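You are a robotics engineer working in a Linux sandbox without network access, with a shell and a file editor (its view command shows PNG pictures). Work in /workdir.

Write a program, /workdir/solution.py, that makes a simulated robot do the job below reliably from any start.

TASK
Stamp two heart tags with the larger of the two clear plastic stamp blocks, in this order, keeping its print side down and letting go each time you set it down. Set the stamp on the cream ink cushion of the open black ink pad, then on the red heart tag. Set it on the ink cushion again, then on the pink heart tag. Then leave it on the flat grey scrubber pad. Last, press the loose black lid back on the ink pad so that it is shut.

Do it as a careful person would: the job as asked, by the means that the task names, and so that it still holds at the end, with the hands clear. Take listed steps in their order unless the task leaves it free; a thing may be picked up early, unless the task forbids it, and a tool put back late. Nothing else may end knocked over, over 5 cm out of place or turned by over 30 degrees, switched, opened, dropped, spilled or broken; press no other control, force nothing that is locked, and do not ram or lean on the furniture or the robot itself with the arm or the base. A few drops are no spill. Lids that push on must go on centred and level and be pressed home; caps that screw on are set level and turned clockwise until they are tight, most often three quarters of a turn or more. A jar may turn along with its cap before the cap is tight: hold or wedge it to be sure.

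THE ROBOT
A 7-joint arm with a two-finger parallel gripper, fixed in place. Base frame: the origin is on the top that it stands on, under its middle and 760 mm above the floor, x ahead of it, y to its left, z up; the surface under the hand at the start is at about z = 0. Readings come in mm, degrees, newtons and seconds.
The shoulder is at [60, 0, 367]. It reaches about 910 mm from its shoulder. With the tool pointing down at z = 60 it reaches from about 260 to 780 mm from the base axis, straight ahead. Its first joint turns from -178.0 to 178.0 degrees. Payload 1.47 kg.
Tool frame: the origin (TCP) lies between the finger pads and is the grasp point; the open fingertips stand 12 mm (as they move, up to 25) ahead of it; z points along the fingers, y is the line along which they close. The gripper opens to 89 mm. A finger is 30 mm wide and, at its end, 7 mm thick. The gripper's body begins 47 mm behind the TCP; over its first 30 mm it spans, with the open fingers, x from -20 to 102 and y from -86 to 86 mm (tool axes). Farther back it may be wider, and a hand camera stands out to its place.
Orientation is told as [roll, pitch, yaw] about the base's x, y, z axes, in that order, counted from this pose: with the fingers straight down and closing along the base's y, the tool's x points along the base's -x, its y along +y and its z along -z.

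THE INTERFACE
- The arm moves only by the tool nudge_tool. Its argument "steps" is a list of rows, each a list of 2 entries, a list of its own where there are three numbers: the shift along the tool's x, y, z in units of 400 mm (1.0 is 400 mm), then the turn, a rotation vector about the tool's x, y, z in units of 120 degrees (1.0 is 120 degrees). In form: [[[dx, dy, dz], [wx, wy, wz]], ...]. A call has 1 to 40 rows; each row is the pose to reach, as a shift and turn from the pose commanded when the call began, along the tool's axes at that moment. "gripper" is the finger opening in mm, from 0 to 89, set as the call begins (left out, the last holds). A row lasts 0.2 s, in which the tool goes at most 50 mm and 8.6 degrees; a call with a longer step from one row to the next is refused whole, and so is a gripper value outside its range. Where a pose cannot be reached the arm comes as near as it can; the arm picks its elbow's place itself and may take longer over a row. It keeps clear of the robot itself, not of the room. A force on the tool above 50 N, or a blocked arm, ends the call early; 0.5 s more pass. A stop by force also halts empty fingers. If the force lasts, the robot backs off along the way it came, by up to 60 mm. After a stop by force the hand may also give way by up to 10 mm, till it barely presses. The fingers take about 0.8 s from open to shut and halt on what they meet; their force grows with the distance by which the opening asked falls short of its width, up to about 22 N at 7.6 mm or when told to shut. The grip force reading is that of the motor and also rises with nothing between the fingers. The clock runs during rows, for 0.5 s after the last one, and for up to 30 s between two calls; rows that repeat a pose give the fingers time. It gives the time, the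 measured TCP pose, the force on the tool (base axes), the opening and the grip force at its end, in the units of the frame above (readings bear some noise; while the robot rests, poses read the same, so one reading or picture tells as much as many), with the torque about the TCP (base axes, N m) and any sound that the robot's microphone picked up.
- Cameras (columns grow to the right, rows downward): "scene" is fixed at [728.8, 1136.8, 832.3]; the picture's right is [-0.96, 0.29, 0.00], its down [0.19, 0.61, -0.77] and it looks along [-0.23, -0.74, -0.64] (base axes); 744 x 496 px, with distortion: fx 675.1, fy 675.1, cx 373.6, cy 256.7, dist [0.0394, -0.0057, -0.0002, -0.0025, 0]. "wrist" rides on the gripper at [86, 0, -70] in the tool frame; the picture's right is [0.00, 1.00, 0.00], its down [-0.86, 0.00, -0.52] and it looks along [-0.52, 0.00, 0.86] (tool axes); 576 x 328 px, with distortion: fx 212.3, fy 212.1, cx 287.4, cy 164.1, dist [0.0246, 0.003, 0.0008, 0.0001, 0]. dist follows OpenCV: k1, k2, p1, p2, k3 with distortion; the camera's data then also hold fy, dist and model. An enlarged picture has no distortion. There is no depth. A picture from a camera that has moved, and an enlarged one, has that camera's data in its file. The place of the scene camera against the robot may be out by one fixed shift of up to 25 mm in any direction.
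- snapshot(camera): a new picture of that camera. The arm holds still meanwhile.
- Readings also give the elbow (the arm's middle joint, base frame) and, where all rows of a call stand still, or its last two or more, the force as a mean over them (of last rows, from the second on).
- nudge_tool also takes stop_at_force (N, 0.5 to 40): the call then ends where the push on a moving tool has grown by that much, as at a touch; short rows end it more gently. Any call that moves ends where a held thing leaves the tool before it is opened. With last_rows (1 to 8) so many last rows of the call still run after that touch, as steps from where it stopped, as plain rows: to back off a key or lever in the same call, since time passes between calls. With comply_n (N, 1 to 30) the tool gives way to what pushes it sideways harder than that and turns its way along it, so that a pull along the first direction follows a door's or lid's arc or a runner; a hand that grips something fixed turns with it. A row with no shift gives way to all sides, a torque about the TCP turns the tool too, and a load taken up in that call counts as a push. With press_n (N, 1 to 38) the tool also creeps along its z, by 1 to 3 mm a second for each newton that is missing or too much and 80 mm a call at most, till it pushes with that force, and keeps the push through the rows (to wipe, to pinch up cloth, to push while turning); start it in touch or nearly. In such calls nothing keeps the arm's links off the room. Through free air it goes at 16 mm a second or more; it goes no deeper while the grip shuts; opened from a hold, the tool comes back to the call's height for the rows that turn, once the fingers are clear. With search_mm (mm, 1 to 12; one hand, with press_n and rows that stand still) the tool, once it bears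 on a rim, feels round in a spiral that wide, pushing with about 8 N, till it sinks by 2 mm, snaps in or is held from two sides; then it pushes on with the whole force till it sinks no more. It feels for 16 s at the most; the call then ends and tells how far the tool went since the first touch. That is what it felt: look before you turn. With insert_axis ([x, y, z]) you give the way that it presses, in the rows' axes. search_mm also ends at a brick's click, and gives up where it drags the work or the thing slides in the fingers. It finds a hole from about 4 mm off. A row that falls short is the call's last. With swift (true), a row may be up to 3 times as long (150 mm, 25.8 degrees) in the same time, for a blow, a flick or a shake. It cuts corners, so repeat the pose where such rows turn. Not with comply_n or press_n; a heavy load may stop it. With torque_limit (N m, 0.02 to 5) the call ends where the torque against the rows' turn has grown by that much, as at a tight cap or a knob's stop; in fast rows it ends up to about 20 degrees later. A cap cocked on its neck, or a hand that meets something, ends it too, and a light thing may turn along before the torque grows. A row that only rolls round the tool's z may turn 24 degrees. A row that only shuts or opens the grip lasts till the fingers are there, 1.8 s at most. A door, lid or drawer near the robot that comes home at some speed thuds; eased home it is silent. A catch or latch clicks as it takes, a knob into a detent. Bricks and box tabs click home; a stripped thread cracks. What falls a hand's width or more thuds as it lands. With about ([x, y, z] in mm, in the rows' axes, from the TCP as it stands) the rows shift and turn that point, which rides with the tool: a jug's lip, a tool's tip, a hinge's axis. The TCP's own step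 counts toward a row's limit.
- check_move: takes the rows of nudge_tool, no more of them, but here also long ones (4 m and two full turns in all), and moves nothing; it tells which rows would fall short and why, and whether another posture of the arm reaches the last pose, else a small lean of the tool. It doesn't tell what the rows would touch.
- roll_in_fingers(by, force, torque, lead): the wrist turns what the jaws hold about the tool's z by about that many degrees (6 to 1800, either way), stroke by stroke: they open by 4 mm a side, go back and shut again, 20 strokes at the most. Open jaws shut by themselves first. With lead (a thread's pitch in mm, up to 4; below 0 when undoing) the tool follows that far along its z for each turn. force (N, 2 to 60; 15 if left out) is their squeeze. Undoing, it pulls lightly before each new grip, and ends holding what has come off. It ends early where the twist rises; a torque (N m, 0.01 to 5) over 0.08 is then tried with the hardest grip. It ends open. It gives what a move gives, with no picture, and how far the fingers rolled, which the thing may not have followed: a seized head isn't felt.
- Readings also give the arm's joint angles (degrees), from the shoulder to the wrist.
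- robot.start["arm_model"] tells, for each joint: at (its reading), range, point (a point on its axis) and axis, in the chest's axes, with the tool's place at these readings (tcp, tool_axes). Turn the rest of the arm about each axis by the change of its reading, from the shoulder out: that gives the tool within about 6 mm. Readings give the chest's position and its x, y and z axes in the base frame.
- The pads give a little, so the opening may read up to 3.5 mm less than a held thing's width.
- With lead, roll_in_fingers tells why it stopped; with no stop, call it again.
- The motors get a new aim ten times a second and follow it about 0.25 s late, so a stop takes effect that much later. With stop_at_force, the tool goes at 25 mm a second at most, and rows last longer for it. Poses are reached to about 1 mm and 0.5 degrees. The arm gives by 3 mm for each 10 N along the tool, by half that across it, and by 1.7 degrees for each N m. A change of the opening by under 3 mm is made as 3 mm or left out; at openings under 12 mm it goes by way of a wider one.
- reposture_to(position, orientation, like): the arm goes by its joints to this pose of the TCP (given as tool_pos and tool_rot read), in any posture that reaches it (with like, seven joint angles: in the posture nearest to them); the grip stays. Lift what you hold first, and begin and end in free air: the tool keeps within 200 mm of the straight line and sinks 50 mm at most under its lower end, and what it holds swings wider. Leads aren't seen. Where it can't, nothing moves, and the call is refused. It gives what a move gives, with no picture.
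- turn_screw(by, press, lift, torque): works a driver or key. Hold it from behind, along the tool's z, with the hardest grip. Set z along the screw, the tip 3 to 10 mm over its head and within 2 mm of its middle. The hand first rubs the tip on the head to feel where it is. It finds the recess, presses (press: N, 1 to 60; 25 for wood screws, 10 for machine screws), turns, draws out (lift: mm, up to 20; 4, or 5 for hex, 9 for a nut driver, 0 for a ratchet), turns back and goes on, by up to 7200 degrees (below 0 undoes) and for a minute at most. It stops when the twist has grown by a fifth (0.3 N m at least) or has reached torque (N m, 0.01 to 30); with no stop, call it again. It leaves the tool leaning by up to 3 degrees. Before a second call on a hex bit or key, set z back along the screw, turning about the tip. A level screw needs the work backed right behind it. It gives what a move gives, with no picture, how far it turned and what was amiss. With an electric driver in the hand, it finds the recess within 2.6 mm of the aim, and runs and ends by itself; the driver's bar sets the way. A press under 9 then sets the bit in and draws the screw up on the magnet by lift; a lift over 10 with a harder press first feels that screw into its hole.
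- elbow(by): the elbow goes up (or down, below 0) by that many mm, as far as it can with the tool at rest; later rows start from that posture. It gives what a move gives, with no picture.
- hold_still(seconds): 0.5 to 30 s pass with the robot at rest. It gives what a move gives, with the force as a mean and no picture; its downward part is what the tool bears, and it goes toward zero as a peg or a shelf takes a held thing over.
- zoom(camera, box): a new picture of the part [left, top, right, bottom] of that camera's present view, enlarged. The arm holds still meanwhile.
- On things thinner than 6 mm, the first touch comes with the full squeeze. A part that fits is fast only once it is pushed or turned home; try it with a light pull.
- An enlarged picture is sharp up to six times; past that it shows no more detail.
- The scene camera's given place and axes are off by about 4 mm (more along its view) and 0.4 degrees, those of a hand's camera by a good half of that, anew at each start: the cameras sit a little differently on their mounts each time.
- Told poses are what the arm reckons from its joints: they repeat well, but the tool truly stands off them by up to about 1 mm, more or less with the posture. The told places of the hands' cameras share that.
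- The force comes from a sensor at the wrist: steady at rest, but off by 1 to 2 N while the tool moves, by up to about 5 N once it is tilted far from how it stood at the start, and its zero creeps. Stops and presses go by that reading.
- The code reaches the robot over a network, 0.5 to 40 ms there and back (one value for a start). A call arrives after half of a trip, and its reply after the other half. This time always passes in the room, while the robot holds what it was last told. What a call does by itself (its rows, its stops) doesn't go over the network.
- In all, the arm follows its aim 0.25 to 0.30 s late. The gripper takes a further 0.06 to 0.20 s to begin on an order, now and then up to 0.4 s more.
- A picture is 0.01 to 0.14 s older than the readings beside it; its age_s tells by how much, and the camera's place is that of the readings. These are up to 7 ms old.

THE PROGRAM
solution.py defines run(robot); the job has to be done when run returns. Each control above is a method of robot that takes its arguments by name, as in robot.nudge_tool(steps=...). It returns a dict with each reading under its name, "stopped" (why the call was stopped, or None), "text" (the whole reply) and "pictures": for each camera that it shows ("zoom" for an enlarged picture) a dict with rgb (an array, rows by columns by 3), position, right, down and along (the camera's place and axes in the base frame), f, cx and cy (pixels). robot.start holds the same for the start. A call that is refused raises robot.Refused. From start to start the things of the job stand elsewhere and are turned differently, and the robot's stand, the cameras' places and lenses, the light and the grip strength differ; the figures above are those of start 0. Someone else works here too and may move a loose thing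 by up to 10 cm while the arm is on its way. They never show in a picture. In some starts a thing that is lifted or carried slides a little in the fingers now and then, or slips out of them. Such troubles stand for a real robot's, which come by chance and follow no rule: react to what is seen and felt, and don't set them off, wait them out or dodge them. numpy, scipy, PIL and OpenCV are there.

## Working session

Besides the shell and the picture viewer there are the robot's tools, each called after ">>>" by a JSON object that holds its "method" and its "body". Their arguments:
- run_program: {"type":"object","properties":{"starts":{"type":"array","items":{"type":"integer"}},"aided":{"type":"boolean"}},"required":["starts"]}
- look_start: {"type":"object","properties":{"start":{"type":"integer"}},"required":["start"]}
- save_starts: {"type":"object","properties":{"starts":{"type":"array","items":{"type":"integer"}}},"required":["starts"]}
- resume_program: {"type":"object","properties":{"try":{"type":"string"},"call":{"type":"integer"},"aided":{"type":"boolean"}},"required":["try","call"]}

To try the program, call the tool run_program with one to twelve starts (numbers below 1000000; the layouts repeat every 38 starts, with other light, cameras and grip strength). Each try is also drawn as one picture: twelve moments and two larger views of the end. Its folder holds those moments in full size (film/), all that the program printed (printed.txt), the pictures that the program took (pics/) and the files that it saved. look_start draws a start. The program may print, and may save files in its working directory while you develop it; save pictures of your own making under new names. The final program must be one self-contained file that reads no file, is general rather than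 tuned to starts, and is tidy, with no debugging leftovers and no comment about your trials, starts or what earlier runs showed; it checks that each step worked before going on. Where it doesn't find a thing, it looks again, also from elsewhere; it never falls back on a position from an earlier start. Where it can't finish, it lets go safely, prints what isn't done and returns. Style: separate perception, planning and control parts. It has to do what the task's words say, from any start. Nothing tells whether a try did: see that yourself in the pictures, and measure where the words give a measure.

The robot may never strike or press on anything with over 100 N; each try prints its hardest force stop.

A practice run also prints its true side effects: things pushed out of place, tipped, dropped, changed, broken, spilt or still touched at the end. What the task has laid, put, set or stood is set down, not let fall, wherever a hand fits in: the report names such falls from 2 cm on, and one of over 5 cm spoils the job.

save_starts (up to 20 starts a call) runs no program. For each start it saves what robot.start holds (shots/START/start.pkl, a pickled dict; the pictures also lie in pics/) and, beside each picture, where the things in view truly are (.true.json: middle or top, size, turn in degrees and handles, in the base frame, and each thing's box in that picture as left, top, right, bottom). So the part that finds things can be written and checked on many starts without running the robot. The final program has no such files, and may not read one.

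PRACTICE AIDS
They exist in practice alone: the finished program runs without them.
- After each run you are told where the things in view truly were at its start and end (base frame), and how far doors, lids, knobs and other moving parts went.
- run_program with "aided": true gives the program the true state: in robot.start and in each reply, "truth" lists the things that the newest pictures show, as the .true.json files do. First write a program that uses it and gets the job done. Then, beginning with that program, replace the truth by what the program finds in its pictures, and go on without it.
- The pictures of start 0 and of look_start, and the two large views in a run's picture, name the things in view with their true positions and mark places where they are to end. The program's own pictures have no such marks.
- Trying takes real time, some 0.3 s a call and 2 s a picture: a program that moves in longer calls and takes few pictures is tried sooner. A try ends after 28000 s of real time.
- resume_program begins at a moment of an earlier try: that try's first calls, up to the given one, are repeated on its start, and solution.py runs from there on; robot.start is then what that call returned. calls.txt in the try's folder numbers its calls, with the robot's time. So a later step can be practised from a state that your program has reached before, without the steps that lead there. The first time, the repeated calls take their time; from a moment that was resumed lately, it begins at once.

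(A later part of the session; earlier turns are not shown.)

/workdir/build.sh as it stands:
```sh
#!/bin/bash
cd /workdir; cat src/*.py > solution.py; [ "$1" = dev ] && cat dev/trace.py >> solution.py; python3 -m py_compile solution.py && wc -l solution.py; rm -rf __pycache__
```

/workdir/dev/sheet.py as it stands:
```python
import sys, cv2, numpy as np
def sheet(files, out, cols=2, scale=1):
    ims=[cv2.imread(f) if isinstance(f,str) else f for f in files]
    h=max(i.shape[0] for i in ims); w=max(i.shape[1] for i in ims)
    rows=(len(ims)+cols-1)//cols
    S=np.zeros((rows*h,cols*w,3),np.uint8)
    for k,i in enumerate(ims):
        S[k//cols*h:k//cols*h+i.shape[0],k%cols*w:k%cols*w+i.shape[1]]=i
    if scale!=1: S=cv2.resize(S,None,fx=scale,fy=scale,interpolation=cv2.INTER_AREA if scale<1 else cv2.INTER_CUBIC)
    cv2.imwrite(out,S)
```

```bash
cd /workdir && cat src/30_plan.py src/40_control.py
```

```text
# ======================================================================================
# Planning
# ======================================================================================

HOVER = 70.0            # the empty hand looks from this far over its grasp
TRAVEL_HEIGHT = 135.0   # of the TCP, for the empty hand
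CARRY_HEIGHT = 30.0     # of a carried thing's foot: low, so that a slip does no harm
TIP_GAP = 2.5           # between the fingertips and what the grasped thing rests on
FINGER_ROOM = 18.0      # the fingers open this much wider than the thing
MOST_SWIVEL = 150.0


@dataclass(frozen=True, eq=False)
class Hold:
    """How a thing sits in the fingers."""
    kind: Kind
    offset: np.ndarray      # of the middle of its foot from the TCP, in tool axes
    twist: float            # its yaw less the tool's
    lean: float             # the tool's lean at which it hangs level

    @classmethod
    def of(cls, thing, pose):
        axes = tool_axes(pose)
        up = tipping(thing.tilt)[:, Z] @ axes
        return cls(thing.kind, (thing.base - pose[:3]) @ axes, wrap(thing.yaw - pose[YAW], thing.kind.period),
                   np.degrees(np.arctan2(up[X], -up[Z])))

    def squared(self):
        """The hold once the closing jaws have centred and turned the thing."""
        return replace(self, offset=self.offset * [1, 0, 1], twist=-self.kind.grip.turn)

    def thing(self, pose):
        foot = pose[:3] + tool_axes(pose) @ self.offset
        return Sighting(self.kind, foot[:2], foot[Z], pose[YAW] + self.twist)

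    def pose_for(self, xy, foot, yaw):
        """The tool pose with this yaw that brings the thing level to a place."""
        pose = make_pose(xy, foot, yaw, self.lean)
        pose[:3] -= tool_axes(pose) @ self.offset
        return pose


class Terrain:
    """The heights that the hand must keep clear of."""

    def __init__(self, clutter, on_table, things):
        self.on_table, self.things = on_table, things
        self.heights = clutter.copy()
        for thing in sorted(things, key=lambda thing: thing.top):
            if thing.kind.height > 1:
                fill_hull(self.heights, map_cells(thing.outline()), float(thing.top))
        plate = rounded_rectangle(PLATE_SIZE, 5.0) + PLATE_CENTRE
        fill_hull(self.heights, map_cells(plate), PLATE_TOP)
        raised = self.heights > MAT_TOP
        self.raised = np.column_stack([MAP[raised], self.heights[raised]])

    def clearance(self, points):
        """The least level distance from any of the points to something that is as high."""
        near = self.raised[np.linalg.norm(self.raised[:, :2] - points[:, :2].mean(axis=0), axis=1) < 170]
        gaps = np.linalg.norm(points[:, None, :2] - near[:, :2], axis=-1)
        return float(np.min(gaps, initial=100.0, where=near[:, Z] > points[:, None, Z] - 2))

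    def support(self, thing):
        """The height of the flat surface under a thing, or None if it lies over an edge."""
        under = self.heights[fill_hull(np.zeros(self.heights.shape, np.uint8), map_cells(thing.outline(-4.0)), 1) > 0]
        return float(under.max()) if np.ptp(under) < 4 else None

    def route(self, start, goal):
        """A flat path that keeps away from tall things, the job's other things and the table's edge."""
        grid, step = MAP[::2, ::2], 2 * MAP_STEP
        to_tall = ndimage.distance_transform_edt(self.heights[::2, ::2] < CARRY_HEIGHT - 6) * step
        to_edge = ndimage.distance_transform_edt(self.on_table[::2, ::2]) * step
        cost = 1 + (np.maximum(95 - to_tall, 0) / 15) ** 2 + 5 * ramp(to_edge, 70, 10)
        cost += 50 * (radius(np.moveaxis(grid, -1, 0)) > max(radius(start), radius(goal), 630) + 20)
        for thing in self.things:
            cost += 3 * ramp(np.linalg.norm(grid - thing.xy, axis=-1) - thing.kind.extent, 45, 25)
        cells = np.arange(cost.size).reshape(cost.shape)
        links = [(cells[:, :-1], cells[:, 1:]), (cells[:-1], cells[1:]),
                 (cells[:-1, :-1], cells[1:, 1:]), (cells[:-1, 1:], cells[1:, :-1])]
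        first, second = (np.concatenate([link[side].ravel() for link in links]) for side in (0, 1))
        places, cost = grid.reshape(-1, 2), cost.ravel()
        weights = (cost[first] + cost[second]) * np.linalg.norm(places[first] - places[second], axis=1)
        source, cell = (int(np.linalg.norm(places - end[:2], axis=1).argmin()) for end in (goal, start))
        graph = sparse.coo_matrix((weights, (first, second)), shape=(cost.size, cost.size))
        onward = dijkstra(graph, directed=False, indices=source, return_predecessors=True)[1]
        path = [start[:2]]
        while cell != source:
            cell = onward[cell]
            path.append(places[cell])
        smooth = ndimage.gaussian_filter1d(np.array(path), 2.0, axis=0, mode="nearest")
        return np.vstack([start[:2], smooth[3:-2:3], goal[:2]])


def hand_points(pose, opening):
    """Points on the outside of the fingers and of the gripper's body."""
    inner, tip = opening / 2, tip_reach(opening)
    across = (-FINGER_HALF_WIDTH, 0, FINGER_HALF_WIDTH)
    half = np.vstack([box_corners(across, (inner, inner + 7), (tip,)),
                      box_corners(across, (inner + 14,), (tip - 20,)),
                      box_corners(across, (inner + 26,), (tip - 45,)),
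                      box_corners((-20, 20, 60, 102), (0, 43, 86), (-47,))])
    return np.vstack([half, half * [1, -1, 1]]) @ tool_axes(pose).T + pose[:3]


def spare_reach(pose):
    """How much farther the arm could stretch or fold, whichever is less."""
    forward = tool_axes(pose)[:, Z]
    to_shoulder = SHOULDER - pose[:3] + WRIST_BEHIND_TCP * forward
    along = to_shoulder @ forward
    distance = np.hypot(along, np.linalg.norm(to_shoulder - along * forward) - WRIST_OFF_AXIS)
    return min(WRIST_STRETCHED - distance, distance - WRIST_FOLDED)


def in_reach(pose):
    return spare_reach(pose) >= 8 and abs(swivel(pose)) <= MOST_SWIVEL


def within_reach(pose):
    """The pose, moved towards the middle of the arm's range as far as it has to be."""
    pose = pose.copy()
    while spare_reach(pose) < 8 and abs(radius(pose) - 400) > 5:
        pose[:2] += 5 * np.sign(400 - radius(pose)) * heading(azimuth(pose))
    return pose


def pose_cost(pose, opening, terrain):
    if not (in_reach(pose) and in_reach(shifted(pose, up=HOVER))):
        return np.inf
    crowding = max(25 - terrain.clearance(hand_points(pose, opening)), 0) / 5
    return crowding ** 2 + max(30 - spare_reach(pose), 0) / 8 + (swivel(pose) / 70) ** 2


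def grasp_pose(thing, near_yaw, lean):
    """The grasp with the yaw nearest to near_yaw; it tips with a thing that leans."""
    grip = thing.kind.grip
    yaw = near_yaw + wrap(thing.yaw + grip.turn - near_yaw, thing.kind.period)
    height = TIP_GAP + tip_drop(grip.width, lean) + (grip.belly if thing.leaning else 0.0)
    turn = tipping(thing.tilt)
    return pose_from(thing.base + height * turn[:, Z], turn @ tool_axes(make_pose(thing.xy, 0.0, yaw, lean)))


def viewing_pose(hold, target, yaw):
    """A low pose from which the camera sees the target: round the clear stamp, or else ahead of what is held."""
    over = hold.pose_for(target.xy, max(CARRY_HEIGHT, target.top + 16), yaw)
    shows_round = hold.kind is STAMP and target.kind.extent > STAMP.extent
    return over if shows_round else shifted(over, ahead=-50 - hold.lean)


def plan_placing(hold, target, terrain, present_swivel):
    """The cost and tool yaw of the best way to set a held thing on a target."""
    if hold.kind is LID:
        foot, yaws = target.foot + PAD_SHUT, target.yaw - hold.twist + np.array([0, 180])
    else:
        foot, yaws = target.top, azimuth(target.xy) + np.array([present_swivel, *range(-120, 121, 15)])
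    options = []
    for yaw in yaws:
        pose = hold.pose_for(target.xy, foot, yaw)
        cost = (pose_cost(pose, hold.kind.grip.width + FINGER_ROOM, terrain)
                + 0.3 * pose_cost(viewing_pose(hold, target, yaw), hold.kind.grip.width, terrain)
                + abs(swivel(pose) - present_swivel) / 200)
        options.append((cost, pose[YAW]))
    return min(options)


def plan_grasp(thing, target, terrain):
    """Yaw and lean of the best grasp of a thing from which it can be set level on the target, or None."""
    grip, best, least = thing.kind.grip, None, np.inf
    for lean in grip.leans:
        grasps = [grasp_pose(thing, yaw, lean) for yaw in thing.yaw + grip.turn + np.arange(0, 360, thing.kind.period)]
        costs = [pose_cost(pose, grip.width + FINGER_ROOM, terrain) + (pose[ROLL] / 4) ** 2 for pose in grasps]
        grasp, cost = grasps[int(np.argmin(costs))], min(costs) + (lean / 8) ** 2
        if cost < least:
            cost += plan_placing(Hold.of(thing, grasp).squared(), target, terrain, swivel(grasp))[0]
        if cost < least:
            best, least = (grasp[YAW], lean), cost
    return best


def carry_path(hold, start, goal, terrain):
    """Poses that lift a held thing and take it to goal, as low as what lies under it allows."""
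    path = terrain.route(start, goal)
    low = hold.pose_for(goal, CARRY_HEIGHT, goal[YAW])[Z]
    poses = []
    for xy, turn in zip(path, np.linspace(swivel(start), swivel(goal), len(path))):
        pose = within_reach(make_pose(xy, low, azimuth(xy) + turn, hold.lean))
        while terrain.clearance(np.vstack([hand_points(pose, hold.kind.grip.width),
                                           hold.thing(pose).solid(margin=2.0)])) < 4:
            pose[Z] += 8
        poses.append(pose)
    poses = np.array(poses)
    poses[:, Z] = ndimage.maximum_filter1d(poses[:, Z], 3)
    poses[-1, Z] = max(poses[-1, Z], goal[Z])
    return poses


def travel_path(start, goal):
    """Poses that take the empty hand to goal, in an arc round the robot and over everything."""
    distance = np.linalg.norm(goal[:2] - start[:2])
    if distance < 15 and abs(goal[YAW] - start[YAW]) < 15:
        return [goal]
    ends = np.array([[radius(p), azimuth(p), max(p[Z], TRAVEL_HEIGHT), swivel(p), p[LEAN]] for p in (start, goal)])
    arc = [within_reach(make_pose(SHOULDER[:2] + r * heading(angle), z, angle + turn, lean))
           for r, angle, z, turn, lean in np.linspace(*ends, 2 + int(distance / 40))]
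    return arc + [goal]


def overhead_pose(xy, z, turn):
    """A pose over a place, with the given swivel and as little lean as the reach allows."""
    poses = [make_pose(xy, z, azimuth(xy) + turn, lean) for lean in (0, 8, -8, 16, -16, 24)]
    return next(filter(in_reach, poses), within_reach(poses[0]))


def survey_poses(second_look):
    """Poses from which the hand camera looks down on the whole work area."""
    places = [(520, 5), (640, 25), (560, 50), (380, 45)]
    if second_look:
        places += [(400, 80), (600, 70), (620, -20), (380, -20), (400, 20), (620, 38)]
    poses = []
    for distance, angle in places:
        pose = make_pose(SHOULDER[:2] + distance * heading(angle), 420.0, angle, 25.0)
        pose[:3] -= tool_axes(pose) @ CAMERA_IN_TOOL
        poses.append(pose)
    return poses


# ======================================================================================
# Control
# ======================================================================================

class Mishap(Exception):
    """A step went wrong in a way that allows another attempt."""


class Arm:
    """Moves the tool through poses and keeps the latest readings."""

    SHIFT_UNIT, TURN_UNIT = 400.0, 120.0
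    ROW_TURN, ROWS_PER_CALL = 6.5, 36
    SHUT_ON_THING = 50.0

    def __init__(self, robot):
        self.robot, self.reading = robot, robot.start
        self.snaps = 0
        self.trail = [self.pose]

    @property
    def position(self):
        return np.array(self.reading["tool_pos"], float)

    @property
    def axes(self):
        return Rotation.from_euler("xyz", self.reading["tool_rot"], degrees=True).as_matrix() @ TOOL_AT_ZERO

    @property
    def pose(self):
        return pose_from(self.position, self.axes)

    @property
    def opening(self):
        return float(self.reading["grip_width"])

    def holds(self, kind):
        return -4 < self.opening - kind.grip.width < 7

    def note(self, reading):
        self.reading = reading
        self.snaps += "snap" in str(reading.get("heard", ""))

    def unfold(self, pose):
        """Go to a pose by the joints, into the plain elbow-up posture."""
        angles = Rotation.from_matrix(tool_axes(pose) @ TOOL_AT_ZERO).as_euler("xyz", degrees=True)
        self.note(self.robot.reposture_to(position=pose[:3].tolist(), orientation=angles.tolist(),
                                          like=[azimuth(pose), 15, 0, 120, 0, 45, -swivel(pose)]))

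    def send(self, poses, **options):
        """One call with a row for each pose; tells whether it ran to its end."""
        position, axes, self.trail = self.position, self.axes, [self.pose, *poses]
        rows = [[((pose[:3] - position) @ axes / self.SHIFT_UNIT).tolist(),
                 (Rotation.from_matrix(axes.T @ tool_axes(pose)).as_rotvec(degrees=True) / self.TURN_UNIT).tolist()]
                for pose in poses]
        self.note(self.robot.nudge_tool(steps=rows, **options))
        return not self.reading["stopped"]

    def earlier(self, rows):
        """The pose that the last call passed so many rows before the present one."""
        here = int(np.linalg.norm(np.array(self.trail)[:, :3] - self.position, axis=1).argmin())
        return self.trail[max(here - rows, 0)]

    def rows(self, start, waypoints, step):
        poses = [start]
        for goal in waypoints:
            gap = goal - poses[-1]
            count = max(np.linalg.norm(gap[:3]) / step, np.linalg.norm(gap[3:]) / self.ROW_TURN)
            poses += list(np.linspace(poses[-1], goal, 2 + int(count))[1:])
        return poses[1:]

    def follow(self, waypoints, step=45.0):
        """Move through free air."""
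        poses = self.rows(self.pose, waypoints, step)
        for first in range(0, len(poses), self.ROWS_PER_CALL):
            part = poses[first:first + self.ROWS_PER_CALL]
            if not self.send(part + part[-1:] * 2):
                raise Mishap(f"the move was stopped: {self.reading['stopped']}")
            miss = self.pose - part[-1]
            if np.linalg.norm(miss[:3]) > 12 or np.linalg.norm(wrap(miss[3:])) > 4:
                raise Mishap("the arm fell short of a pose")

    def settle(self, pose, tolerance=0.4):
        """Come to a pose as closely as the arm can."""
        for _ in range(3):
            self.follow([pose], step=25.0)
            miss = self.pose - pose
            if np.linalg.norm(miss[:2]) < tolerance and np.linalg.norm(miss[3:]) < 0.4:
                break

    def rise(self, by):
        self.follow([shifted(self.pose, up=by)], step=25.0)

    def lower(self, z, force, slow_from=None):
        """Go straight down to z, slowly from slow_from on; tells whether something was met first."""
        start = self.pose
        slow_from = z if slow_from is None else min(slow_from, start[Z])
        bend, end = (shifted(start, up=height - start[Z]) for height in (slow_from, z))
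        poses = self.rows(start, [bend], 20.0) + self.rows(bend, [end], max(1.5, (slow_from - z) / 25))
        if not self.send(poses + [end], stop_at_force=force):
            return True
        held_up = self.position[Z] - z
        if held_up > 2:
            self.send([shifted(self.pose, up=held_up)] * 2)
        return held_up > 2

    def set_fingers(self, opening):
        if abs(self.opening - opening) > 3:
            self.note(self.robot.nudge_tool(steps=[[[0, 0, 0], [0, 0, 0]]] * 5, gripper=opening))
```

```bash
cd /workdir && cat src/50_job.py; cat dev/exp_drop.py dev/trace.py dev/tr.sh dev/sub.py
```

```text
# ======================================================================================
# The job
# ======================================================================================

class Unfinished(Exception):
    """The job cannot go on."""


class Job:
    """The steps of the job, each checked and tried again if need be."""

    ATTEMPTS = 8
    ON_TARGET = {CUSHION: 8.0, RED_TAG: 6.0, PINK_TAG: 6.0, SCRUBBER: 14.0}
    SEATING_OFFSETS = ((0, 0), (0, 0), (1.5, 0), (-1.5, 0), (0, 1.5), (0, -1.5), (3, 0), (-3, 0))

    def __init__(self, robot):
        self.robot, self.arm, self.eyes = robot, Arm(robot), None
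        self.known = {}
        self.clutter = None
        self.hold, self.taken_from = None, {}

    def steps(self):
        """The steps in their order, each with its description."""
        yield "find the things", self.prepare
        for target in (CUSHION, RED_TAG, CUSHION, PINK_TAG, SCRUBBER):
            yield f"set the stamp on the {target.name}", lambda target=target: self.set_stamp_on(target)
        yield "shut the ink pad", self.shut_pad

    def attempt(self, step):
        for count in range(1, self.ATTEMPTS + 1):
            try:
                if count == self.ATTEMPTS - 2:
                    self.survey(())
                return step()
            except Mishap as mishap:
                print(f"  attempt {count}: {mishap}")
                self.let_go()
        raise Unfinished("no attempt worked")

    # Finding things

    def terrain(self, *left_out):
        return Terrain(*self.clutter, [thing for kind, thing in self.known.items() if kind not in left_out])

    def travel(self, pose):
        self.arm.follow(travel_path(self.arm.pose, pose))

    def look_at(self, xy, turn, ahead, z):
        self.travel(within_reach(shifted(overhead_pose(xy, z, turn), ahead=ahead)))

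    def prepare(self):
        first = survey_poses(False)[0]
        self.arm.set_fingers(WIDE_OPEN)
        self.arm.unfold(first)
        self.eyes = Eyes(self.robot, self.arm)
        self.survey(KINDS)
        self.calibrate()

    def survey(self, kinds):
        """Look over the whole work area for the given things, and map what lies about."""
        self.arm.set_fingers(WIDE_OPEN)
        missing, views = list(kinds), []
        for number, pose in enumerate(survey_poses(True)):
            if not missing and number >= len(survey_poses(False)):
                break
            self.travel(pose)
            views.append(self.eyes.plain())
            for kind in list(missing):
                found = self.eyes.scan(views[-1], kind, views[-1].origin[:2], 330.0 if kind.colour else 200.0)
                if found and radius(found.xy) < 850:
                    self.known[kind] = replace(found, foot=kind.rests_at)
                    missing.remove(kind)
        if missing:
            raise Unfinished("not found: " + ", ".join(kind.name for kind in missing))
        self.clutter = map_clutter(views, self.known.values())

    def calibrate(self):
        """Learn how the hand camera sits on its mount by viewing the lid from three sides."""
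        for _ in range(2):
            axes, sightings = [], []
            for turn in (-60, 0, 60):
                self.look_at(self.known[LID].xy, turn, -25, TRAVEL_HEIGHT)
                sightings.append(self.locate(LID))
                axes.append(self.arm.axes)
            shift, disagreement = camera_shift(axes, sightings, LID.rests_at)
            if disagreement < 1.5 and np.linalg.norm(shift) < 14:
                self.eyes.shift += shift
                self.known[LID] = replace(sightings[-1], xy=sightings[-1].xy + (axes[-1] @ shift)[:2], foot=0.0)
                return

    def spot(self, last):
        """A thing near where it was last seen, from where the empty hand is now, or None."""
        if not last.kind.grip:
            return self.eyes.find(last)
        terrain = self.terrain(last.kind)
        leaning = self.eyes.find_leaning(last) if terrain.support(last) is None else None
        found = leaning or self.eyes.find(last)
        if found and not leaning and terrain.support(found) is None:
            leaning = self.eyes.find_leaning(found)
        if leaning or not found:
            return leaning or self.eyes.find_leaning(last)
        foot = terrain.support(found) or found.foot
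        if last.kind is STAMP and abs(foot - found.foot) > 2:
            return self.eyes.inspect(STAMP, found.xy, 20.0, (foot,)) or found
        return found

    def locate(self, kind):
        """Find a thing afresh with the empty hand: from here, from round about, then anywhere."""
        last = self.known[kind]
        found = self.spot(last)
        for turn, ahead, z in ((50, 20, 140), (-50, -70, 140), (0, 40, 240)):
            if not found:
                self.look_at(last.xy, turn, ahead, z)
                found = self.spot(last)
        if found:
            self.known[kind] = found
        else:
            self.survey([kind])
        return self.known[kind]

    # Taking and carrying

    def hover_over(self, kind, target):
        """Bring the open hand over a thing, so that it can be taken to the target; gives the grasp."""
        self.arm.set_fingers(kind.grip.width + FINGER_ROOM)
        for _ in range(4):
            planned = self.known[kind]
            plan = plan_grasp(planned, self.known[target], self.terrain(kind, CUSHION if kind is LID else None))
            if plan is None:
                raise Unfinished(f"the {kind.name} or the {target.name} is out of reach")
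            self.travel(shifted(grasp_pose(planned, *plan), up=HOVER))
            thing = self.locate(kind)
            if (thing.distance(planned) < 10 and abs(wrap(thing.yaw - planned.yaw, kind.period)) < 12
                    and np.linalg.norm(np.subtract(thing.tilt, planned.tilt)) < 6):
                return grasp_pose(thing, *plan)
        raise Mishap(f"the {kind.name} is never where it was just seen")

    def pick_up(self, kind, target):
        grasp, thing = self.hover_over(kind, target), self.known[kind]
        self.arm.set_fingers(kind.grip.width + FINGER_ROOM)
        self.arm.follow([*travel_path(self.arm.pose, shifted(grasp, up=HOVER)), shifted(grasp, up=35)])
        self.arm.settle(shifted(grasp, up=20), tolerance=1.0)
        if self.arm.lower(grasp[Z], force=6.0):
            raise Mishap(f"the fingers met something on their way round the {kind.name}")
        seen = None if thing.leaning else self.eyes.inspect(kind, thing.xy, 40.0, (thing.foot,))
        if seen and seen.distance(thing) > 6:
            self.known[kind] = seen
            raise Mishap(f"the {kind.name} has been moved")
        self.arm.set_fingers(Arm.SHUT_ON_THING)
        if not self.arm.holds(kind):
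            raise Mishap(f"the fingers missed the {kind.name}")
        self.hold = Hold.of(thing, self.arm.pose).squared()
        if self.terrain(kind).support(thing) or kind not in self.taken_from:
            self.taken_from[kind] = thing, grasp[YAW]

    def check_grip(self):
        if not self.arm.holds(self.hold.kind):
            raise Mishap(f"the {self.hold.kind.name} slipped out")

    def carry(self, goal):
        self.arm.follow(carry_path(self.hold, self.arm.pose, goal, self.terrain(self.hold.kind)), step=28.0)
        self.check_grip()

    def look_past_hold(self, target):
        """Find a target with a thing in hand; the lid is measured too, as it may have slid."""
        if self.hold.kind is STAMP:
            return self.eyes.find(target)
        pose = self.arm.pose
        lid = self.eyes.held(self.hold.thing(pose))
        if lid is None:
            raise Mishap("the lid does not sit right in the fingers")
        seen = Hold.of(lid, pose)
        self.hold = seen if abs(seen.lean - self.hold.lean) > 1.5 else replace(seen, lean=self.hold.lean)
        return self.eyes.find(target, masked=[lid])

    def aim(self, kind):
        """Carry the held thing up to a target and see exactly where that is; gives the tool's yaw there."""
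        for _ in range(4):
            planned = self.known[kind]
            cost, yaw = plan_placing(self.hold, planned, self.terrain(self.hold.kind, kind), swivel(self.arm.pose))
            if not np.isfinite(cost):
                raise Mishap(f"the {kind.name} needs another grasp")
            view = viewing_pose(self.hold, planned, yaw)
            for ahead in (0, -85, 70):
                self.carry(within_reach(shifted(view, ahead=ahead)))
                found = self.look_past_hold(planned)
                if found:
                    break
            else:
                self.let_go()
                self.look_at(planned.xy, 0, 0, 200.0)
                self.locate(kind)
                raise Mishap(f"the {kind.name} was not where it had been")
            self.known[kind] = found
            turn = wrap(found.yaw - planned.yaw, kind.period) if self.hold.kind is LID else 0.0
            if ahead == 0 and found.distance(planned) < 12 and abs(turn) < 8:
                return yaw + turn
        raise Mishap(f"the {kind.name} is never where it was just seen")

    def set_down(self, foot):
        """Lower the held thing until it stands at about that height, and let go."""
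        z = self.arm.position[Z] + foot - self.hold.thing(self.arm.pose).foot
        for _ in range(2):
            touched = self.arm.lower(z - 12, force=3.0, slow_from=z + 12)
            self.check_grip()
            if touched and self.arm.position[Z] < z + 14:
                return self.release(foot)
        raise Mishap(f"the {self.hold.kind.name} did not come to rest where it should")

    def release(self, foot):
        thing = replace(self.hold.thing(self.arm.pose), foot=foot)
        self.known[thing.kind], self.hold = thing, None
        self.arm.set_fingers(thing.kind.grip.width + FINGER_ROOM)
        self.arm.rise(HOVER)

    def let_go(self):
        """Put back whatever is held, or else set it down on the spot, and raise the open hand."""
        if self.hold and self.arm.holds(self.hold.kind):
            thing, yaw = self.taken_from[self.hold.kind]
            try:
                self.carry(self.hold.pose_for(thing.xy, CARRY_HEIGHT, yaw))
                return self.set_down(thing.foot)
            except Mishap:
                if self.hold and self.arm.holds(self.hold.kind):
                    self.arm.lower(15.0, force=4.0, slow_from=50.0)
        if self.hold:
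            thing = self.hold.thing(self.arm.earlier(3))
            self.known[thing.kind], self.hold = replace(thing, foot=thing.kind.rests_at), None
        self.arm.set_fingers(WIDE_OPEN)
        pose = self.arm.pose
        self.arm.send(self.arm.rows(pose, [shifted(pose, up=max(TRAVEL_HEIGHT - pose[Z], 0))], 25.0))

    # The steps

    def set_stamp_on(self, kind):
        self.pick_up(STAMP, kind)
        yaw = self.aim(kind)
        target = self.known[kind]
        self.arm.settle(self.hold.pose_for(target.xy, self.hold.thing(self.arm.pose).foot, yaw), tolerance=1.5)
        self.set_down(target.top)
        stamp = self.locate(STAMP)
        target = self.known[kind] = self.eyes.find(target) or target
        if stamp.distance(target) > self.ON_TARGET[kind]:
            raise Mishap(f"the stamp stands {stamp.distance(target):.0f} mm off the middle of the {kind.name}")

    def seat_lid(self):
        """Bring the held lid down over the pad's rim."""
        for ahead, left in self.SEATING_OFFSETS:
            yaw = self.aim(CUSHION)
            pad = self.known[CUSHION]
            yaw += wrap(pad.yaw - self.hold.twist - yaw, LID.period)
            over = shifted(self.hold.pose_for(pad.xy, pad.top + 5, yaw), ahead=ahead, left=left)
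            self.arm.follow([shifted(over, up=max(self.arm.position[Z] - over[Z], 0))], step=25.0)
            self.arm.settle(over)
            snaps, home = self.arm.snaps, over[Z] - 5 - CUSHION_TOP + PAD_SHUT
            self.arm.lower(home - 14, force=11.0, slow_from=over[Z])
            self.check_grip()
            if self.arm.snaps > snaps or self.arm.position[Z] - home < 0.6 * (PAD_RIM - PAD_SHUT):
                return
        raise Mishap("the lid does not go over the rim")

    def press_lid(self, pad):
        """Push on the middle of the lid with the fingertips; tells whether it went home."""
        over, snaps = self.arm.pose, self.arm.snaps
        self.arm.set_fingers(20.0)
        home = pad.foot + PAD_SHUT + LID_HEIGHT + tip_drop(20.0, over[LEAN])
        for force in (14.0, 28.0):
            self.arm.follow([make_pose(pad.xy, home + 15, over[YAW], over[LEAN])], step=25.0)
            self.arm.lower(home - 25, force, slow_from=home + 6)
            proud = self.arm.position[Z] - home
            if self.arm.snaps > snaps:
                break
        self.arm.follow([over], step=25.0)
        self.arm.set_fingers(WIDE_OPEN)
        return self.arm.snaps > snaps or proud < 1.0

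    def shut_pad(self):
        self.pick_up(LID, CUSHION)
        snaps = self.arm.snaps
        self.seat_lid()
        pad = self.known[CUSHION]
        self.release(pad.foot + PAD_SHUT)
        home = self.arm.snaps > snaps or self.press_lid(pad)
        if self.locate(LID).distance(pad) > 10 or not home:
            raise Mishap("the lid is not home")


def run(robot):
    job = Job(robot)
    to_do = list(job.steps())
    try:
        while to_do:
            job.attempt(to_do[0][1])
            print("done:", to_do.pop(0)[0])
    except (Unfinished, Mishap, robot.Refused) as trouble:
        print(f"stopped ({trouble}); not done:", "; ".join(name for name, _ in to_do))
    finally:
        job.let_go()

def _truth(robot,name):
    for t in robot.truth or []:
        if t['name']==name: return {k:t[k] for k in t if k in('centre','yaw','tilt','tilted')}
def _exp(robot):
    job=Job(robot); job.prepare()
    rng=np.random.default_rng(int(abs(robot.start['tool_pos'][0]*10)))
    _lo=Job.locate
    def locate(self,kind):
        r=_lo(self,kind); _log.append('## seen %s truth %s'%(_fmt(r),_truth(robot,kind.name))); return r
    Job.locate=locate
    def drop(kind,target,local):
        job.attempt(lambda: job.pick_up(kind,target))
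        t=job.known[target]; xy=t.xy+turned(local,t.yaw)
        yaw=plan_placing(job.hold,t,job.terrain(kind,target),swivel(job.arm.pose))[1]
        job.carry(within_reach(job.hold.pose_for(xy,30,yaw+(rng.uniform(-15,15) if kind is LID else 0))))
        job.arm.set_fingers(89); job.let_go()
        job.known[kind]=replace(job.known[kind],xy=xy+rng.normal(0,10,2))
        _log.append('## DROP %s on %s at %s'%(kind.name,target.name,local))
    try:
        if DROPS=='stamp':
            for target,half in ((CUSHION,(47,32.5)),(SCRUBBER,(70,50))):
                for d in (-4,4,13,22):
                    s=1 if rng.random()<.5 else 0
                    inward=np.sign(-turned(heading(azimuth(job.known[target].xy)),-job.known[target].yaw)[s]) if target is CUSHION else rng.choice([-1,1])
                    local=np.array([rng.uniform(-20,20)]*2); local[s]=inward*(half[s]+d)
                    drop(STAMP,target,np.round(local))
            job.attempt(lambda: job.set_stamp_on(SCRUBBER))
        else:
            inward=np.sign(-turned(heading(azimuth(job.known[CUSHION].xy)),-job.known[CUSHION].yaw))
            for local in ((50,0),(75,8),(20,4),(10,40),(0,55),(4,3)):
                drop(LID,CUSHION,inward*local)
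            job.attempt(job.shut_pad)
    finally: job.let_go()


# ---- development trace (not part of the final program) ----
_log=[]
def _fmt(x):
    if isinstance(x,Sighting): return '%s[%.1f %.1f f%.1f y%.1f%s s%.2f]'%(x.kind.name,*x.xy,x.foot,x.yaw,' t%.1f,%.1f'%tuple(x.tilt) if any(x.tilt) else '',x.score)
    if isinstance(x,Kind): return x.name
    if isinstance(x,Hold): return 'hold[%s tw%.1f l%.1f]'%(np.round(x.offset,1),x.twist,x.lean)
    if isinstance(x,np.ndarray): return str(np.round(x,1).tolist()) if x.size<8 else 'arr'
    if isinstance(x,(tuple,list)): return '('+','.join(map(_fmt,x))+')' if len(x)<8 else 'list'
    if isinstance(x,float): return '%.2f'%x
    if isinstance(x,(View,Terrain,Job,Eyes,Arm)): return ''
    return str(x)[:40]
def _tr(f,name):
    def g(*a,**k):
        r=f(*a,**k); _log.append('    %s %s -> %s'%(name,' '.join(map(_fmt,a)),_fmt(r))); return r
    return g
for _n in ('measure','measure_leaning','fit_outline','camera_shift','plan_grasp'): globals()[_n]=_tr(globals()[_n],_n)
Eyes.held=_tr(Eyes.held,'held')
class _Robot:
    def __init__(s,r): s.r=r; s.start=r.start; s.Refused=r.Refused; s.n=0; s.truth=None
    def __getattr__(s,n):
        def g(**k):
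            r=getattr(s.r,n)(**k); s.n+=1
            s.truth=r.get('truth') or getattr(s,'truth',None)
            if n in('zoom','snapshot'): _log.append('%d %s'%(s.n,n))
            else: _log.append('%d %s t%.1f rows%d %s -> %s %s F%s g%.1f/%.0f J%s %s %s %s'%(s.n,n[:5],r['time_s'],len(k.get('steps',[])),{a:b for a,b in k.items() if a in('gripper','stop_at_force')},r['tool_pos'],r['tool_rot'],r['wrist_force'],r['grip_width'],r['grasp_force'],[int(j) for j in r['joint angles']],r['stopped'] or '',r.get('heard',''),'SHORT '+r['text'][:300] if 'short' in r['text'] else ''))
            return r
        return g
_run=run; _print=print
def print(*a):
    _log.append('## '+' '.join(map(str,a)))
    if not str(a[0]).startswith('done'): _print(*a)
def run(robot):
    try: globals().get('_exp',_run)(_Robot(robot))
    finally: open('trace.txt','w').write('\n'.join(_log)+'\n')
#!/bin/bash
# compact trace: tr.sh dir
sed -e 's/large clear //g; s/ heart tag//g; s/ink pad //g; s/ink cu/cu/g; s/ pad//g; s/stopped in row/STOP/; s/; the commanded pose.*one//; s/: the force on the tool changed.*stop_at_force//; s/stop_at_force/sf/; s/nudge //; s/ {}//; s/, / /g; s/  */ /g' /workdir/runs/$1/trace.txt | grep -v -E '^[0-9]+ (zoom|snapshot)$' | grep -v -E 'measure stamp.* s0\.[0-3]' | grep -v 'fit_outline' | cut -c1-${2:-170}
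def sub(path,old,new):
    path='/workdir/src/'+path
    s=open(path).read(); assert s.count(old)==1,(path,old,s.count(old)); open(path,'w').write(s.replace(old,new))
def between(path,a,b,new):
    path='/workdir/src/'+path
    s=open(path).read(); i=s.index(a); j=s.index(b,i) if b else len(s); open(path,'w').write(s[:i]+new+s[j:])
```

```bash
cd /workdir && sed -n 60,125p src/20_perc.py; cat dev/load.py
```

```text
        k1, k2, p1, p2, k3 = self.dist
        rr = x * x + y * y
        gain = 1 + rr * (k1 + rr * (k2 + rr * k3))
        return np.stack([x * gain + 2 * p1 * x * y + p2 * (rr + 2 * x * x),
                         y * gain + 2 * p2 * x * y + p1 * (rr + 2 * y * y)],
                        axis=-1) * self.focal + self.centre

    def tipped(self, pivot, tilt):
        """The same view in a frame in which what leans by tilt about the pivot lies level."""
        view = copy(self)
        view.origin, view.axes = pivot + (self.origin - pivot) @ tipping(tilt), self.axes @ tipping(tilt)
        return view

    def pixel_size(self, point):
        return float((point - self.origin) @ self.axes[2] / self.focal[0])

    def flatten(self, image, grid, z):
        """The image as it would lie on a level plane, and where that plane is seen."""
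        pixels = self.project(at_height(grid, z)).astype(np.float32)
        flat = cv2.remap(image, pixels, None, cv2.INTER_LINEAR, borderMode=cv2.BORDER_REPLICATE)
        return flat, (cv2.remap(self.seen, pixels, None, cv2.INTER_LINEAR) > 0.99).astype(np.float32)

    @cached_property
    def colours(self):
        """How well each pixel fits each colour name, from 0 to 1."""
        red, green, blue = np.moveaxis(cv2.GaussianBlur(self.rgb, (0, 0), 0.8) + 4, -1, 0)
        warm, cool = np.log(red / green), np.log(blue / green)
        mat = band(warm, -0.7, -0.24, 0.08) * band(cool, 0.04, 0.28, 0.06)
        white = np.percentile(green / (1 - 0.3 * mat), 85)
        level = green / white
        return {
            "mat": mat * ramp(level, 0.2, 0.3),
            "table": band(warm, -0.04, 0.04, 0.04) * band(cool, -0.05, 0.05, 0.04) * ramp(level, 0.5, 0.6),
            "red": ramp(warm, 0.6, 0.75) * band(cool, 0.15, 0.7, 0.1),
            "pink": band(warm, 0.28, 0.55, 0.12) * band(cool, 0.03, 0.22, 0.06) * ramp(level, 0.25, 0.35),
            "cream": band(warm, -0.06, 0.06, 0.06) * band(cool, -0.3, -0.09, 0.05) * ramp(level, 0.5, 0.65),
            "grey": band(level, 0.25, 0.56, 0.1) * band(cool, -0.15, 0.2, 0.1) * band(warm, -0.2, 0.4, 0.1),
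            "black": ramp(level, 0.42, 0.3) * ramp(np.abs(blue - red) / white, 0.13, 0.08)
            * ramp(np.abs(green - red) / white, 0.13, 0.08),
            "dark": ramp(level, 0.65, 0.45),
            "light": ramp(level, 0.45, 0.58),
        }


def correlate(image, template):
    return signal.fftconvolve(image, template[::-1, ::-1], mode="same")


def colour_scores(view, kind, grid, step, foot, yaws):
    """For each yaw, how well the kind's colour fills its face and the surround borders it."""
    border = 5.0
    reach = int((kind.extent + border) / step) + 2
    inner, seen = view.flatten(view.colours[kind.colour], grid, foot + kind.height)
    outer = view.flatten(view.colours[kind.surround], grid, foot + kind.height)[0] if kind.surround else 1 - inner
    scores = np.ones((len(yaws),) + seen.shape, np.float32)
    for score, yaw in zip(scores, yaws):
        face = np.zeros((2 * reach + 1, 2 * reach + 1), np.uint8)
        cv2.fillPoly(face, [np.round((turned(kind.face, yaw) / step + reach) * 16).astype(np.int32)], 1, shift=4)
        around = (cv2.distanceTransform(1 - face, cv2.DIST_L2, 5) * step <= border) & (face == 0)
        for image, mask in ((inner, face.astype(np.float32)), (outer, around.astype(np.float32))):
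            score *= correlate(image * seen, mask) / np.maximum(correlate(seen, mask), 0.5 * mask.sum())
    return scores


def edge_directions(view, grid, step, z):
    """Edge direction on a level plane as a complex number of doubled angle; its size, up to 1,
import sys,glob,pickle,json,numpy as np,cv2,types,time
sys.path.insert(0,'/workdir/dev')
from sheet import sheet
np.set_printoptions(precision=2,suppress=True,linewidth=200)
def load():
    src=''.join(open(f).read() for f in sorted(glob.glob('/workdir/src/*.py')))
    m=types.ModuleType('sol'); sys.modules['sol']=m; exec(compile(src,'sol','exec'),m.__dict__); return m
S=load()
def mkview(x,gains,shift=(0,0,0)):
    p,R=x['pose']; return S.View(x['pic'],R@np.array(shift,float),gains,[h@R.T+p for h in S.finger_hulls(x['grip'])])
NAMES={'large clear stamp':S.STAMP,'watermark ink pad':S.CUSHION,'red':S.RED_TAG,'pink':S.PINK_TAG,'stamp scrubber':S.SCRUBBER,'ink pad lid':S.LID}
def runs():
    for f in sorted(glob.glob('/workdir/runs/007_*/data.pkl')):
        d=pickle.load(open(f,'rb')); T={**d[0]['truth'],**d[-1]['truth']}
        g=S.white_balance(d[0]['pic'])
        yield f.split('/')[-2],d,T,g
def things(T):
    return {k:S.Sighting(k,np.array(T[n]['centre'][:2]),k.rests_at,T[n]['yaw']) for n,k in NAMES.items()}
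def picture(path):
    j=json.load(open(path+'.json')); j['rgb']=cv2.imread(path+'.png')[...,::-1].copy(); return j
def bgr(v,gamma=1):
    im=((v.rgb.clip(0,255)/255)**gamma*255).astype(np.uint8)[...,::-1].copy()
    cs,_=cv2.findContours((v.seen==0).astype(np.uint8),cv2.RETR_LIST,cv2.CHAIN_APPROX_NONE); cv2.drawContours(im,cs,-1,(0,0,255),1); return im
from scipy.spatial.transform import Rotation
import re
def replay(run):
    """views of a dev run by call number"""
    fs=sorted(f[:-4] for f in glob.glob(f'/workdir/runs/{run}/pics/*_*.png') if not f.split('/')[-1].startswith('000'))
    out={}; shift=np.zeros(3); gains=None; k=0
    for l in open(f'/workdir/runs/{run}/trace.txt'):
        x=re.search(r'^\d+ .*-> (\[.*?\]) (\[.*?\]) F.* g([\d.]+)/',l)
        if x: pos,rot,g=eval(x[1]),eval(x[2]),float(x[3])
        if 'camera_shift' in l: shift=shift+np.array(eval(l.split('->')[1])[0])
        if re.match(r'\d+ (zoom|snapshot)$',l):
            out[int(l.split()[0])]=(fs[k],np.array(pos),rot,g,shift); k+=1
    gains=S.white_balance(picture(fs[0]))
    def view(n,masked=()):
        f,pos,rot,g,shift=out[n]; R=Rotation.from_euler('xyz',rot,degrees=True).as_matrix()@S.TOOL_AT_ZERO
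        return S.View(picture(f),R@shift,gains,[h@R.T+pos for h in S.finger_hulls(g)]+[t.solid(3) for t in masked])
    view.calls=out
    return view
def draw(v,im,pts,z,col=(0,255,0)):
    cv2.polylines(im,[np.round(v.project(S.at_height(pts,z))).astype(np.int32)],True,col,1); return im
```

```bash
cd /workdir && ./build.sh dev; (echo "DROPS='lid'"; cat dev/exp_drop.py) >> solution.py; python3 -m py_compile solution.py; rm -rf __pycache__
```

```text
1306 solution.py
```

>>> {"method": "run_program", "body": {"starts": [2,17,7], "aided": true}}

```text
start 2: the program ran to its end; ended at 212 s after 149 calls; force stops 0; side effects: none; picture: runs/012_start2/film.png
truly, at the start (base frame, mm): large clear stamp middle [581.0, 107.0, 10.0], turned -58.0 degrees; watermark ink pad middle [467.0, 508.0, 7.0], turned -117.0 degrees; heart tag middle [678.0, 38.0, 3.0], turned -114.0 degrees; heart tag middle [538.0, 253.0, 3.0], turned -135.0 degrees; stamp scrubber middle [339.0, 364.0, 7.0], turned 62.0 degrees; heat tool switch middle [496.0, 32.0, 32.0], turned to -0.0 degrees (shut 0.0, open -22.0); heat tool middle [504.0, -8.0, 32.0], turned -35.0 degrees; wire stand middle [557.0, -46.0, 13.0], turned to -0.0 degrees (shut 0.0, open 62.0); craft mat middle [636.0, 71.0, 2.0], turned -135.0 degrees; cross-lock tweezers middle [471.0, -104.0, 10.0], turned -51.0 degrees; right powder box latch middle [676.0, 150.0, 51.0], turned to -0.0 degrees (shut 0.0, open 100.0); tweezer arm middle [454.0, -96.0, 8.0], turned to -0.0 degrees (shut 0.0, open 4.0); heart tag middle [729.0, -93.0, 3.0], turned -126.0 degrees; powder box lid middle [706.0, 238.0, 55.0], turned -108.0 degrees; gift tag middle [608.0, -205.0, 3.0], turned -143.0 degrees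; gift tag middle [559.0, -233.0, 3.0], turned -129.0 degrees
truly, at the end (base frame, mm): large clear stamp middle [581.0, 107.0, 10.0], turned -58.0 degrees; watermark ink pad middle [469.0, 505.0, 7.0], turned -121.0 degrees; heart tag middle [678.0, 38.0, 3.0], turned -114.0 degrees; heart tag middle [538.0, 253.0, 3.0], turned -135.0 degrees; stamp scrubber middle [339.0, 364.0, 7.0], turned 62.0 degrees; ink pad lid middle [469.0, 505.0, 12.0], turned -121.0 degrees; anti-static powder brush middle [750.0, 562.0, 15.0], turned -135.0 degrees; left powder box latch middle [735.0, 326.0, 51.0], turned to -0.0 degrees (shut 0.0, open 100.0); powder box lid middle [706.0, 238.0, 55.0], turned -108.0 degrees; embossing powder box middle [706.0, 238.0, 29.0], turned -108.0 degrees; teaspoon middle [806.0, 382.0, 7.0], turned -43.0 degrees; right powder box latch middle [676.0, 150.0, 51.0], turned to -0.0 degrees (shut 0.0, open 100.0); powder tray middle [873.0, 428.0, 10.0], turned -49.0 degrees
truly, parts that move: heat tool switch turns from 0 (shut) to -22 (open) degrees: -0 at the start, -0 to -0 on the way, -0 at the end; wire stand turns from 0 (shut) to 62 (open) degrees: -0 at the start, -0 to -0 on the way, -0 at the end; right powder box latch turns from 0 (shut) to 100 (open) degrees: -0 at the start, -0 to -0 on the way, -0 at the end; tweezer arm turns from 0 (shut) to 4 (open) degrees: -0 at the start, -0 to -0 on the way, -0 at the end; left powder box latch turns from 0 (shut) to 100 (open) degrees: -0 at the start, -0 to -0 on the way, -0 at the end
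  attempt 1: the fingers missed the ink pad lid

start 17: the program ran to its end; ended at 186 s after 137 calls; force stops 0; side effects: none; picture: runs/012_start17/film.png
truly, at the start (base frame, mm): large clear stamp middle [481.0, 197.0, 10.0], turned -123.0 degrees; watermark ink pad middle [647.0, 472.0, 7.0], turned -125.0 degrees; heart tag middle [678.0, 38.0, 3.0], turned -114.0 degrees; heart tag middle [538.0, 253.0, 3.0], turned -135.0 degrees; stamp scrubber middle [466.0, 496.0, 7.0], turned 46.0 degrees; heat tool switch middle [496.0, 32.0, 32.0], turned to -0.0 degrees (shut 0.0, open -22.0); heat tool middle [504.0, -8.0, 32.0], turned -35.0 degrees; right powder box latch middle [676.0, 150.0, 51.0], turned to -0.0 degrees (shut 0.0, open 100.0); craft mat middle [636.0, 71.0, 2.0], turned -135.0 degrees; wire stand middle [557.0, -46.0, 13.0], turned to -0.0 degrees (shut 0.0, open 62.0); powder box lid middle [706.0, 238.0, 55.0], turned -108.0 degrees; cross-lock tweezers middle [471.0, -104.0, 10.0], turned -51.0 degrees; tweezer arm middle [454.0, -96.0, 8.0], turned to -0.0 degrees (shut 0.0, open 4.0); embossing powder box middle [706.0, 238.0, 29.0], turned -108.0 degrees; ink pad lid middle [290.0, 177.0, 6.0], turned -135.0 degrees; left powder box latch middle [735.0, 326.0, 51.0], turned to -0.0 degrees (shut 0.0, open 100.0)
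truly, at the end (base frame, mm): large clear stamp middle [481.0, 197.0, 10.0], turned -123.0 degrees; watermark ink pad middle [647.0, 471.0, 7.0], turned -125.0 degrees; heart tag middle [678.0, 38.0, 3.0], turned -114.0 degrees; heart tag middle [538.0, 253.0, 3.0], turned -135.0 degrees; stamp scrubber middle [466.0, 496.0, 7.0], turned 46.0 degrees; ink pad lid middle [647.0, 471.0, 12.0], turned -125.0 degrees; brush cap middle [773.0, 512.0, 11.0], turned -136.0 degrees; anti-static powder brush middle [750.0, 562.0, 15.0], turned -135.0 degrees; left powder box latch middle [735.0, 326.0, 51.0], turned to -0.0 degrees (shut 0.0, open 100.0); teaspoon middle [806.0, 382.0, 7.0], turned -43.0 degrees; powder box lid middle [706.0, 238.0, 55.0], turned -108.0 degrees; powder tray middle [873.0, 428.0, 10.0], turned -49.0 degrees; embossing powder box middle [706.0, 238.0, 29.0], turned -108.0 degrees; right powder box latch middle [676.0, 150.0, 51.0], turned to -0.0 degrees (shut 0.0, open 100.0); craft mat middle [636.0, 71.0, 2.0], turned -135.0 degrees
truly, parts that move: heat tool switch turns from 0 (shut) to -22 (open) degrees: -0 at the start, -0 to -0 on the way, -0 at the end; right powder box latch turns from 0 (shut) to 100 (open) degrees: -0 at the start, -0 to -0 on the way, -0 at the end; wire stand turns from 0 (shut) to 62 (open) degrees: -0 at the start, -0 to -0 on the way, -0 at the end; tweezer arm turns from 0 (shut) to 4 (open) degrees: -0 at the start, -0 to -0 on the way, -0 at the end; left powder box latch turns from 0 (shut) to 100 (open) degrees: -0 at the start, -0 to -0 on the way, -0 at the end

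start 7: the program crashed; ended at 272 s after 180 calls; force stops 0; side effects: none; picture: runs/012_start7/film.png
truly, at the start (base frame, mm): large clear stamp middle [473.0, 115.0, 10.0], turned 154.0 degrees; watermark ink pad middle [433.0, 428.0, 7.0], turned 155.0 degrees; heart tag middle [643.0, 2.0, 3.0], turned -114.0 degrees; heart tag middle [502.0, 218.0, 3.0], turned -135.0 degrees; stamp scrubber middle [250.0, 347.0, 7.0], turned -162.0 degrees; heat tool switch middle [460.0, -3.0, 32.0], turned to -0.0 degrees (shut 0.0, open -22.0); heat tool middle [468.0, -43.0, 32.0], turned -35.0 degrees; right powder box latch middle [641.0, 115.0, 51.0], turned to -0.0 degrees (shut 0.0, open 100.0); wire stand middle [522.0, -81.0, 13.0], turned to -0.0 degrees (shut 0.0, open 62.0); craft mat middle [601.0, 35.0, 2.0], turned -135.0 degrees; cross-lock tweezers middle [436.0, -140.0, 10.0], turned -51.0 degrees; powder box lid middle [670.0, 203.0, 55.0], turned -108.0 degrees; tweezer arm middle [419.0, -132.0, 8.0], turned to -0.0 degrees (shut 0.0, open 4.0); heart tag middle [693.0, -128.0, 3.0], turned -126.0 degrees; embossing powder box middle [670.0, 203.0, 29.0], turned -108.0 degrees; gift tag middle [573.0, -240.0, 3.0], turned -143.0 degrees
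truly, at the end (base frame, mm): watermark ink pad middle [431.0, 427.0, 7.0], turned 156.0 degrees; heart tag middle [502.0, 218.0, 3.0], turned -135.0 degrees; stamp scrubber middle [250.0, 347.0, 7.0], turned -162.0 degrees; ink pad lid middle [411.0, 364.0, 8.0], turned -26.0 degrees; left powder box latch middle [699.0, 291.0, 51.0], turned to -0.0 degrees (shut 0.0, open 100.0); powder box lid middle [670.0, 203.0, 55.0], turned -108.0 degrees; embossing powder box middle [670.0, 203.0, 29.0], turned -108.0 degrees; right powder box latch middle [641.0, 115.0, 51.0], turned to -0.0 degrees (shut 0.0, open 100.0); brush cap middle [737.0, 477.0, 11.0], turned -136.0 degrees; anti-static powder brush middle [715.0, 526.0, 15.0], turned -135.0 degrees; heat tool switch middle [460.0, -3.0, 32.0], turned to -0.0 degrees (shut 0.0, open -22.0); teaspoon middle [771.0, 346.0, 7.0], turned -43.0 degrees; craft mat middle [601.0, 35.0, 2.0], turned -135.0 degrees; heat tool middle [468.0, -43.0, 32.0], turned -35.0 degrees; powder tray middle [838.0, 392.0, 10.0], turned -49.0 degrees
truly, parts that move: heat tool switch turns from 0 (shut) to -22 (open) degrees: -0 at the start, -0 to -0 on the way, -0 at the end; right powder box latch turns from 0 (shut) to 100 (open) degrees: -0 at the start, -0 to -0 on the way, -0 at the end; wire stand turns from 0 (shut) to 62 (open) degrees: -0 at the start, -0 to -0 on the way, -0 at the end; tweezer arm turns from 0 (shut) to 4 (open) degrees: -0 at the start, -0 to -0 on the way, -0 at the end; left powder box latch turns from 0 (shut) to 100 (open) degrees: -0 at the start, -0 to -0 on the way, -0 at the end
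  attempt 1: the fingers missed the ink pad lid
  attempt 2: the fingers missed the ink pad lid
  attempt 3: the fingers missed the ink pad lid
  attempt 4: the fingers missed the ink pad lid
  attempt 5: the fingers missed the ink pad lid
  attempt 6: the fingers missed the ink pad lid
  attempt 7: the fingers missed the ink pad lid
  attempt 8: the fingers missed the ink pad lid
Traceback (most recent call last):
  File "solution.py", line 1305, in run
    try: globals().get('_exp',_run)(_Robot(robot))
         ~~~~~~~~~~~~~~~~~~~~~~~~~~^^^^^^^^^^^^^^^
  File "solution.py", line 1339, in _exp
    drop(LID,CUSHION,inward*local)
    ~~~~^^^^^^^^^^^^^^^^^^^^^^^^^^
  File "solution.py", line 1320, in drop
    job.attempt(lambda: job.pick_up(kind,target))
    ~~~~~~~~~~~^^^^^^^^^^^^^^^^^^^^^^^^^^^^^^^^^^
  File "solution.py", line 1010, in attempt
    raise Unfinished("no attempt worked")
<run_path>.Unfinished: no attempt worked
```

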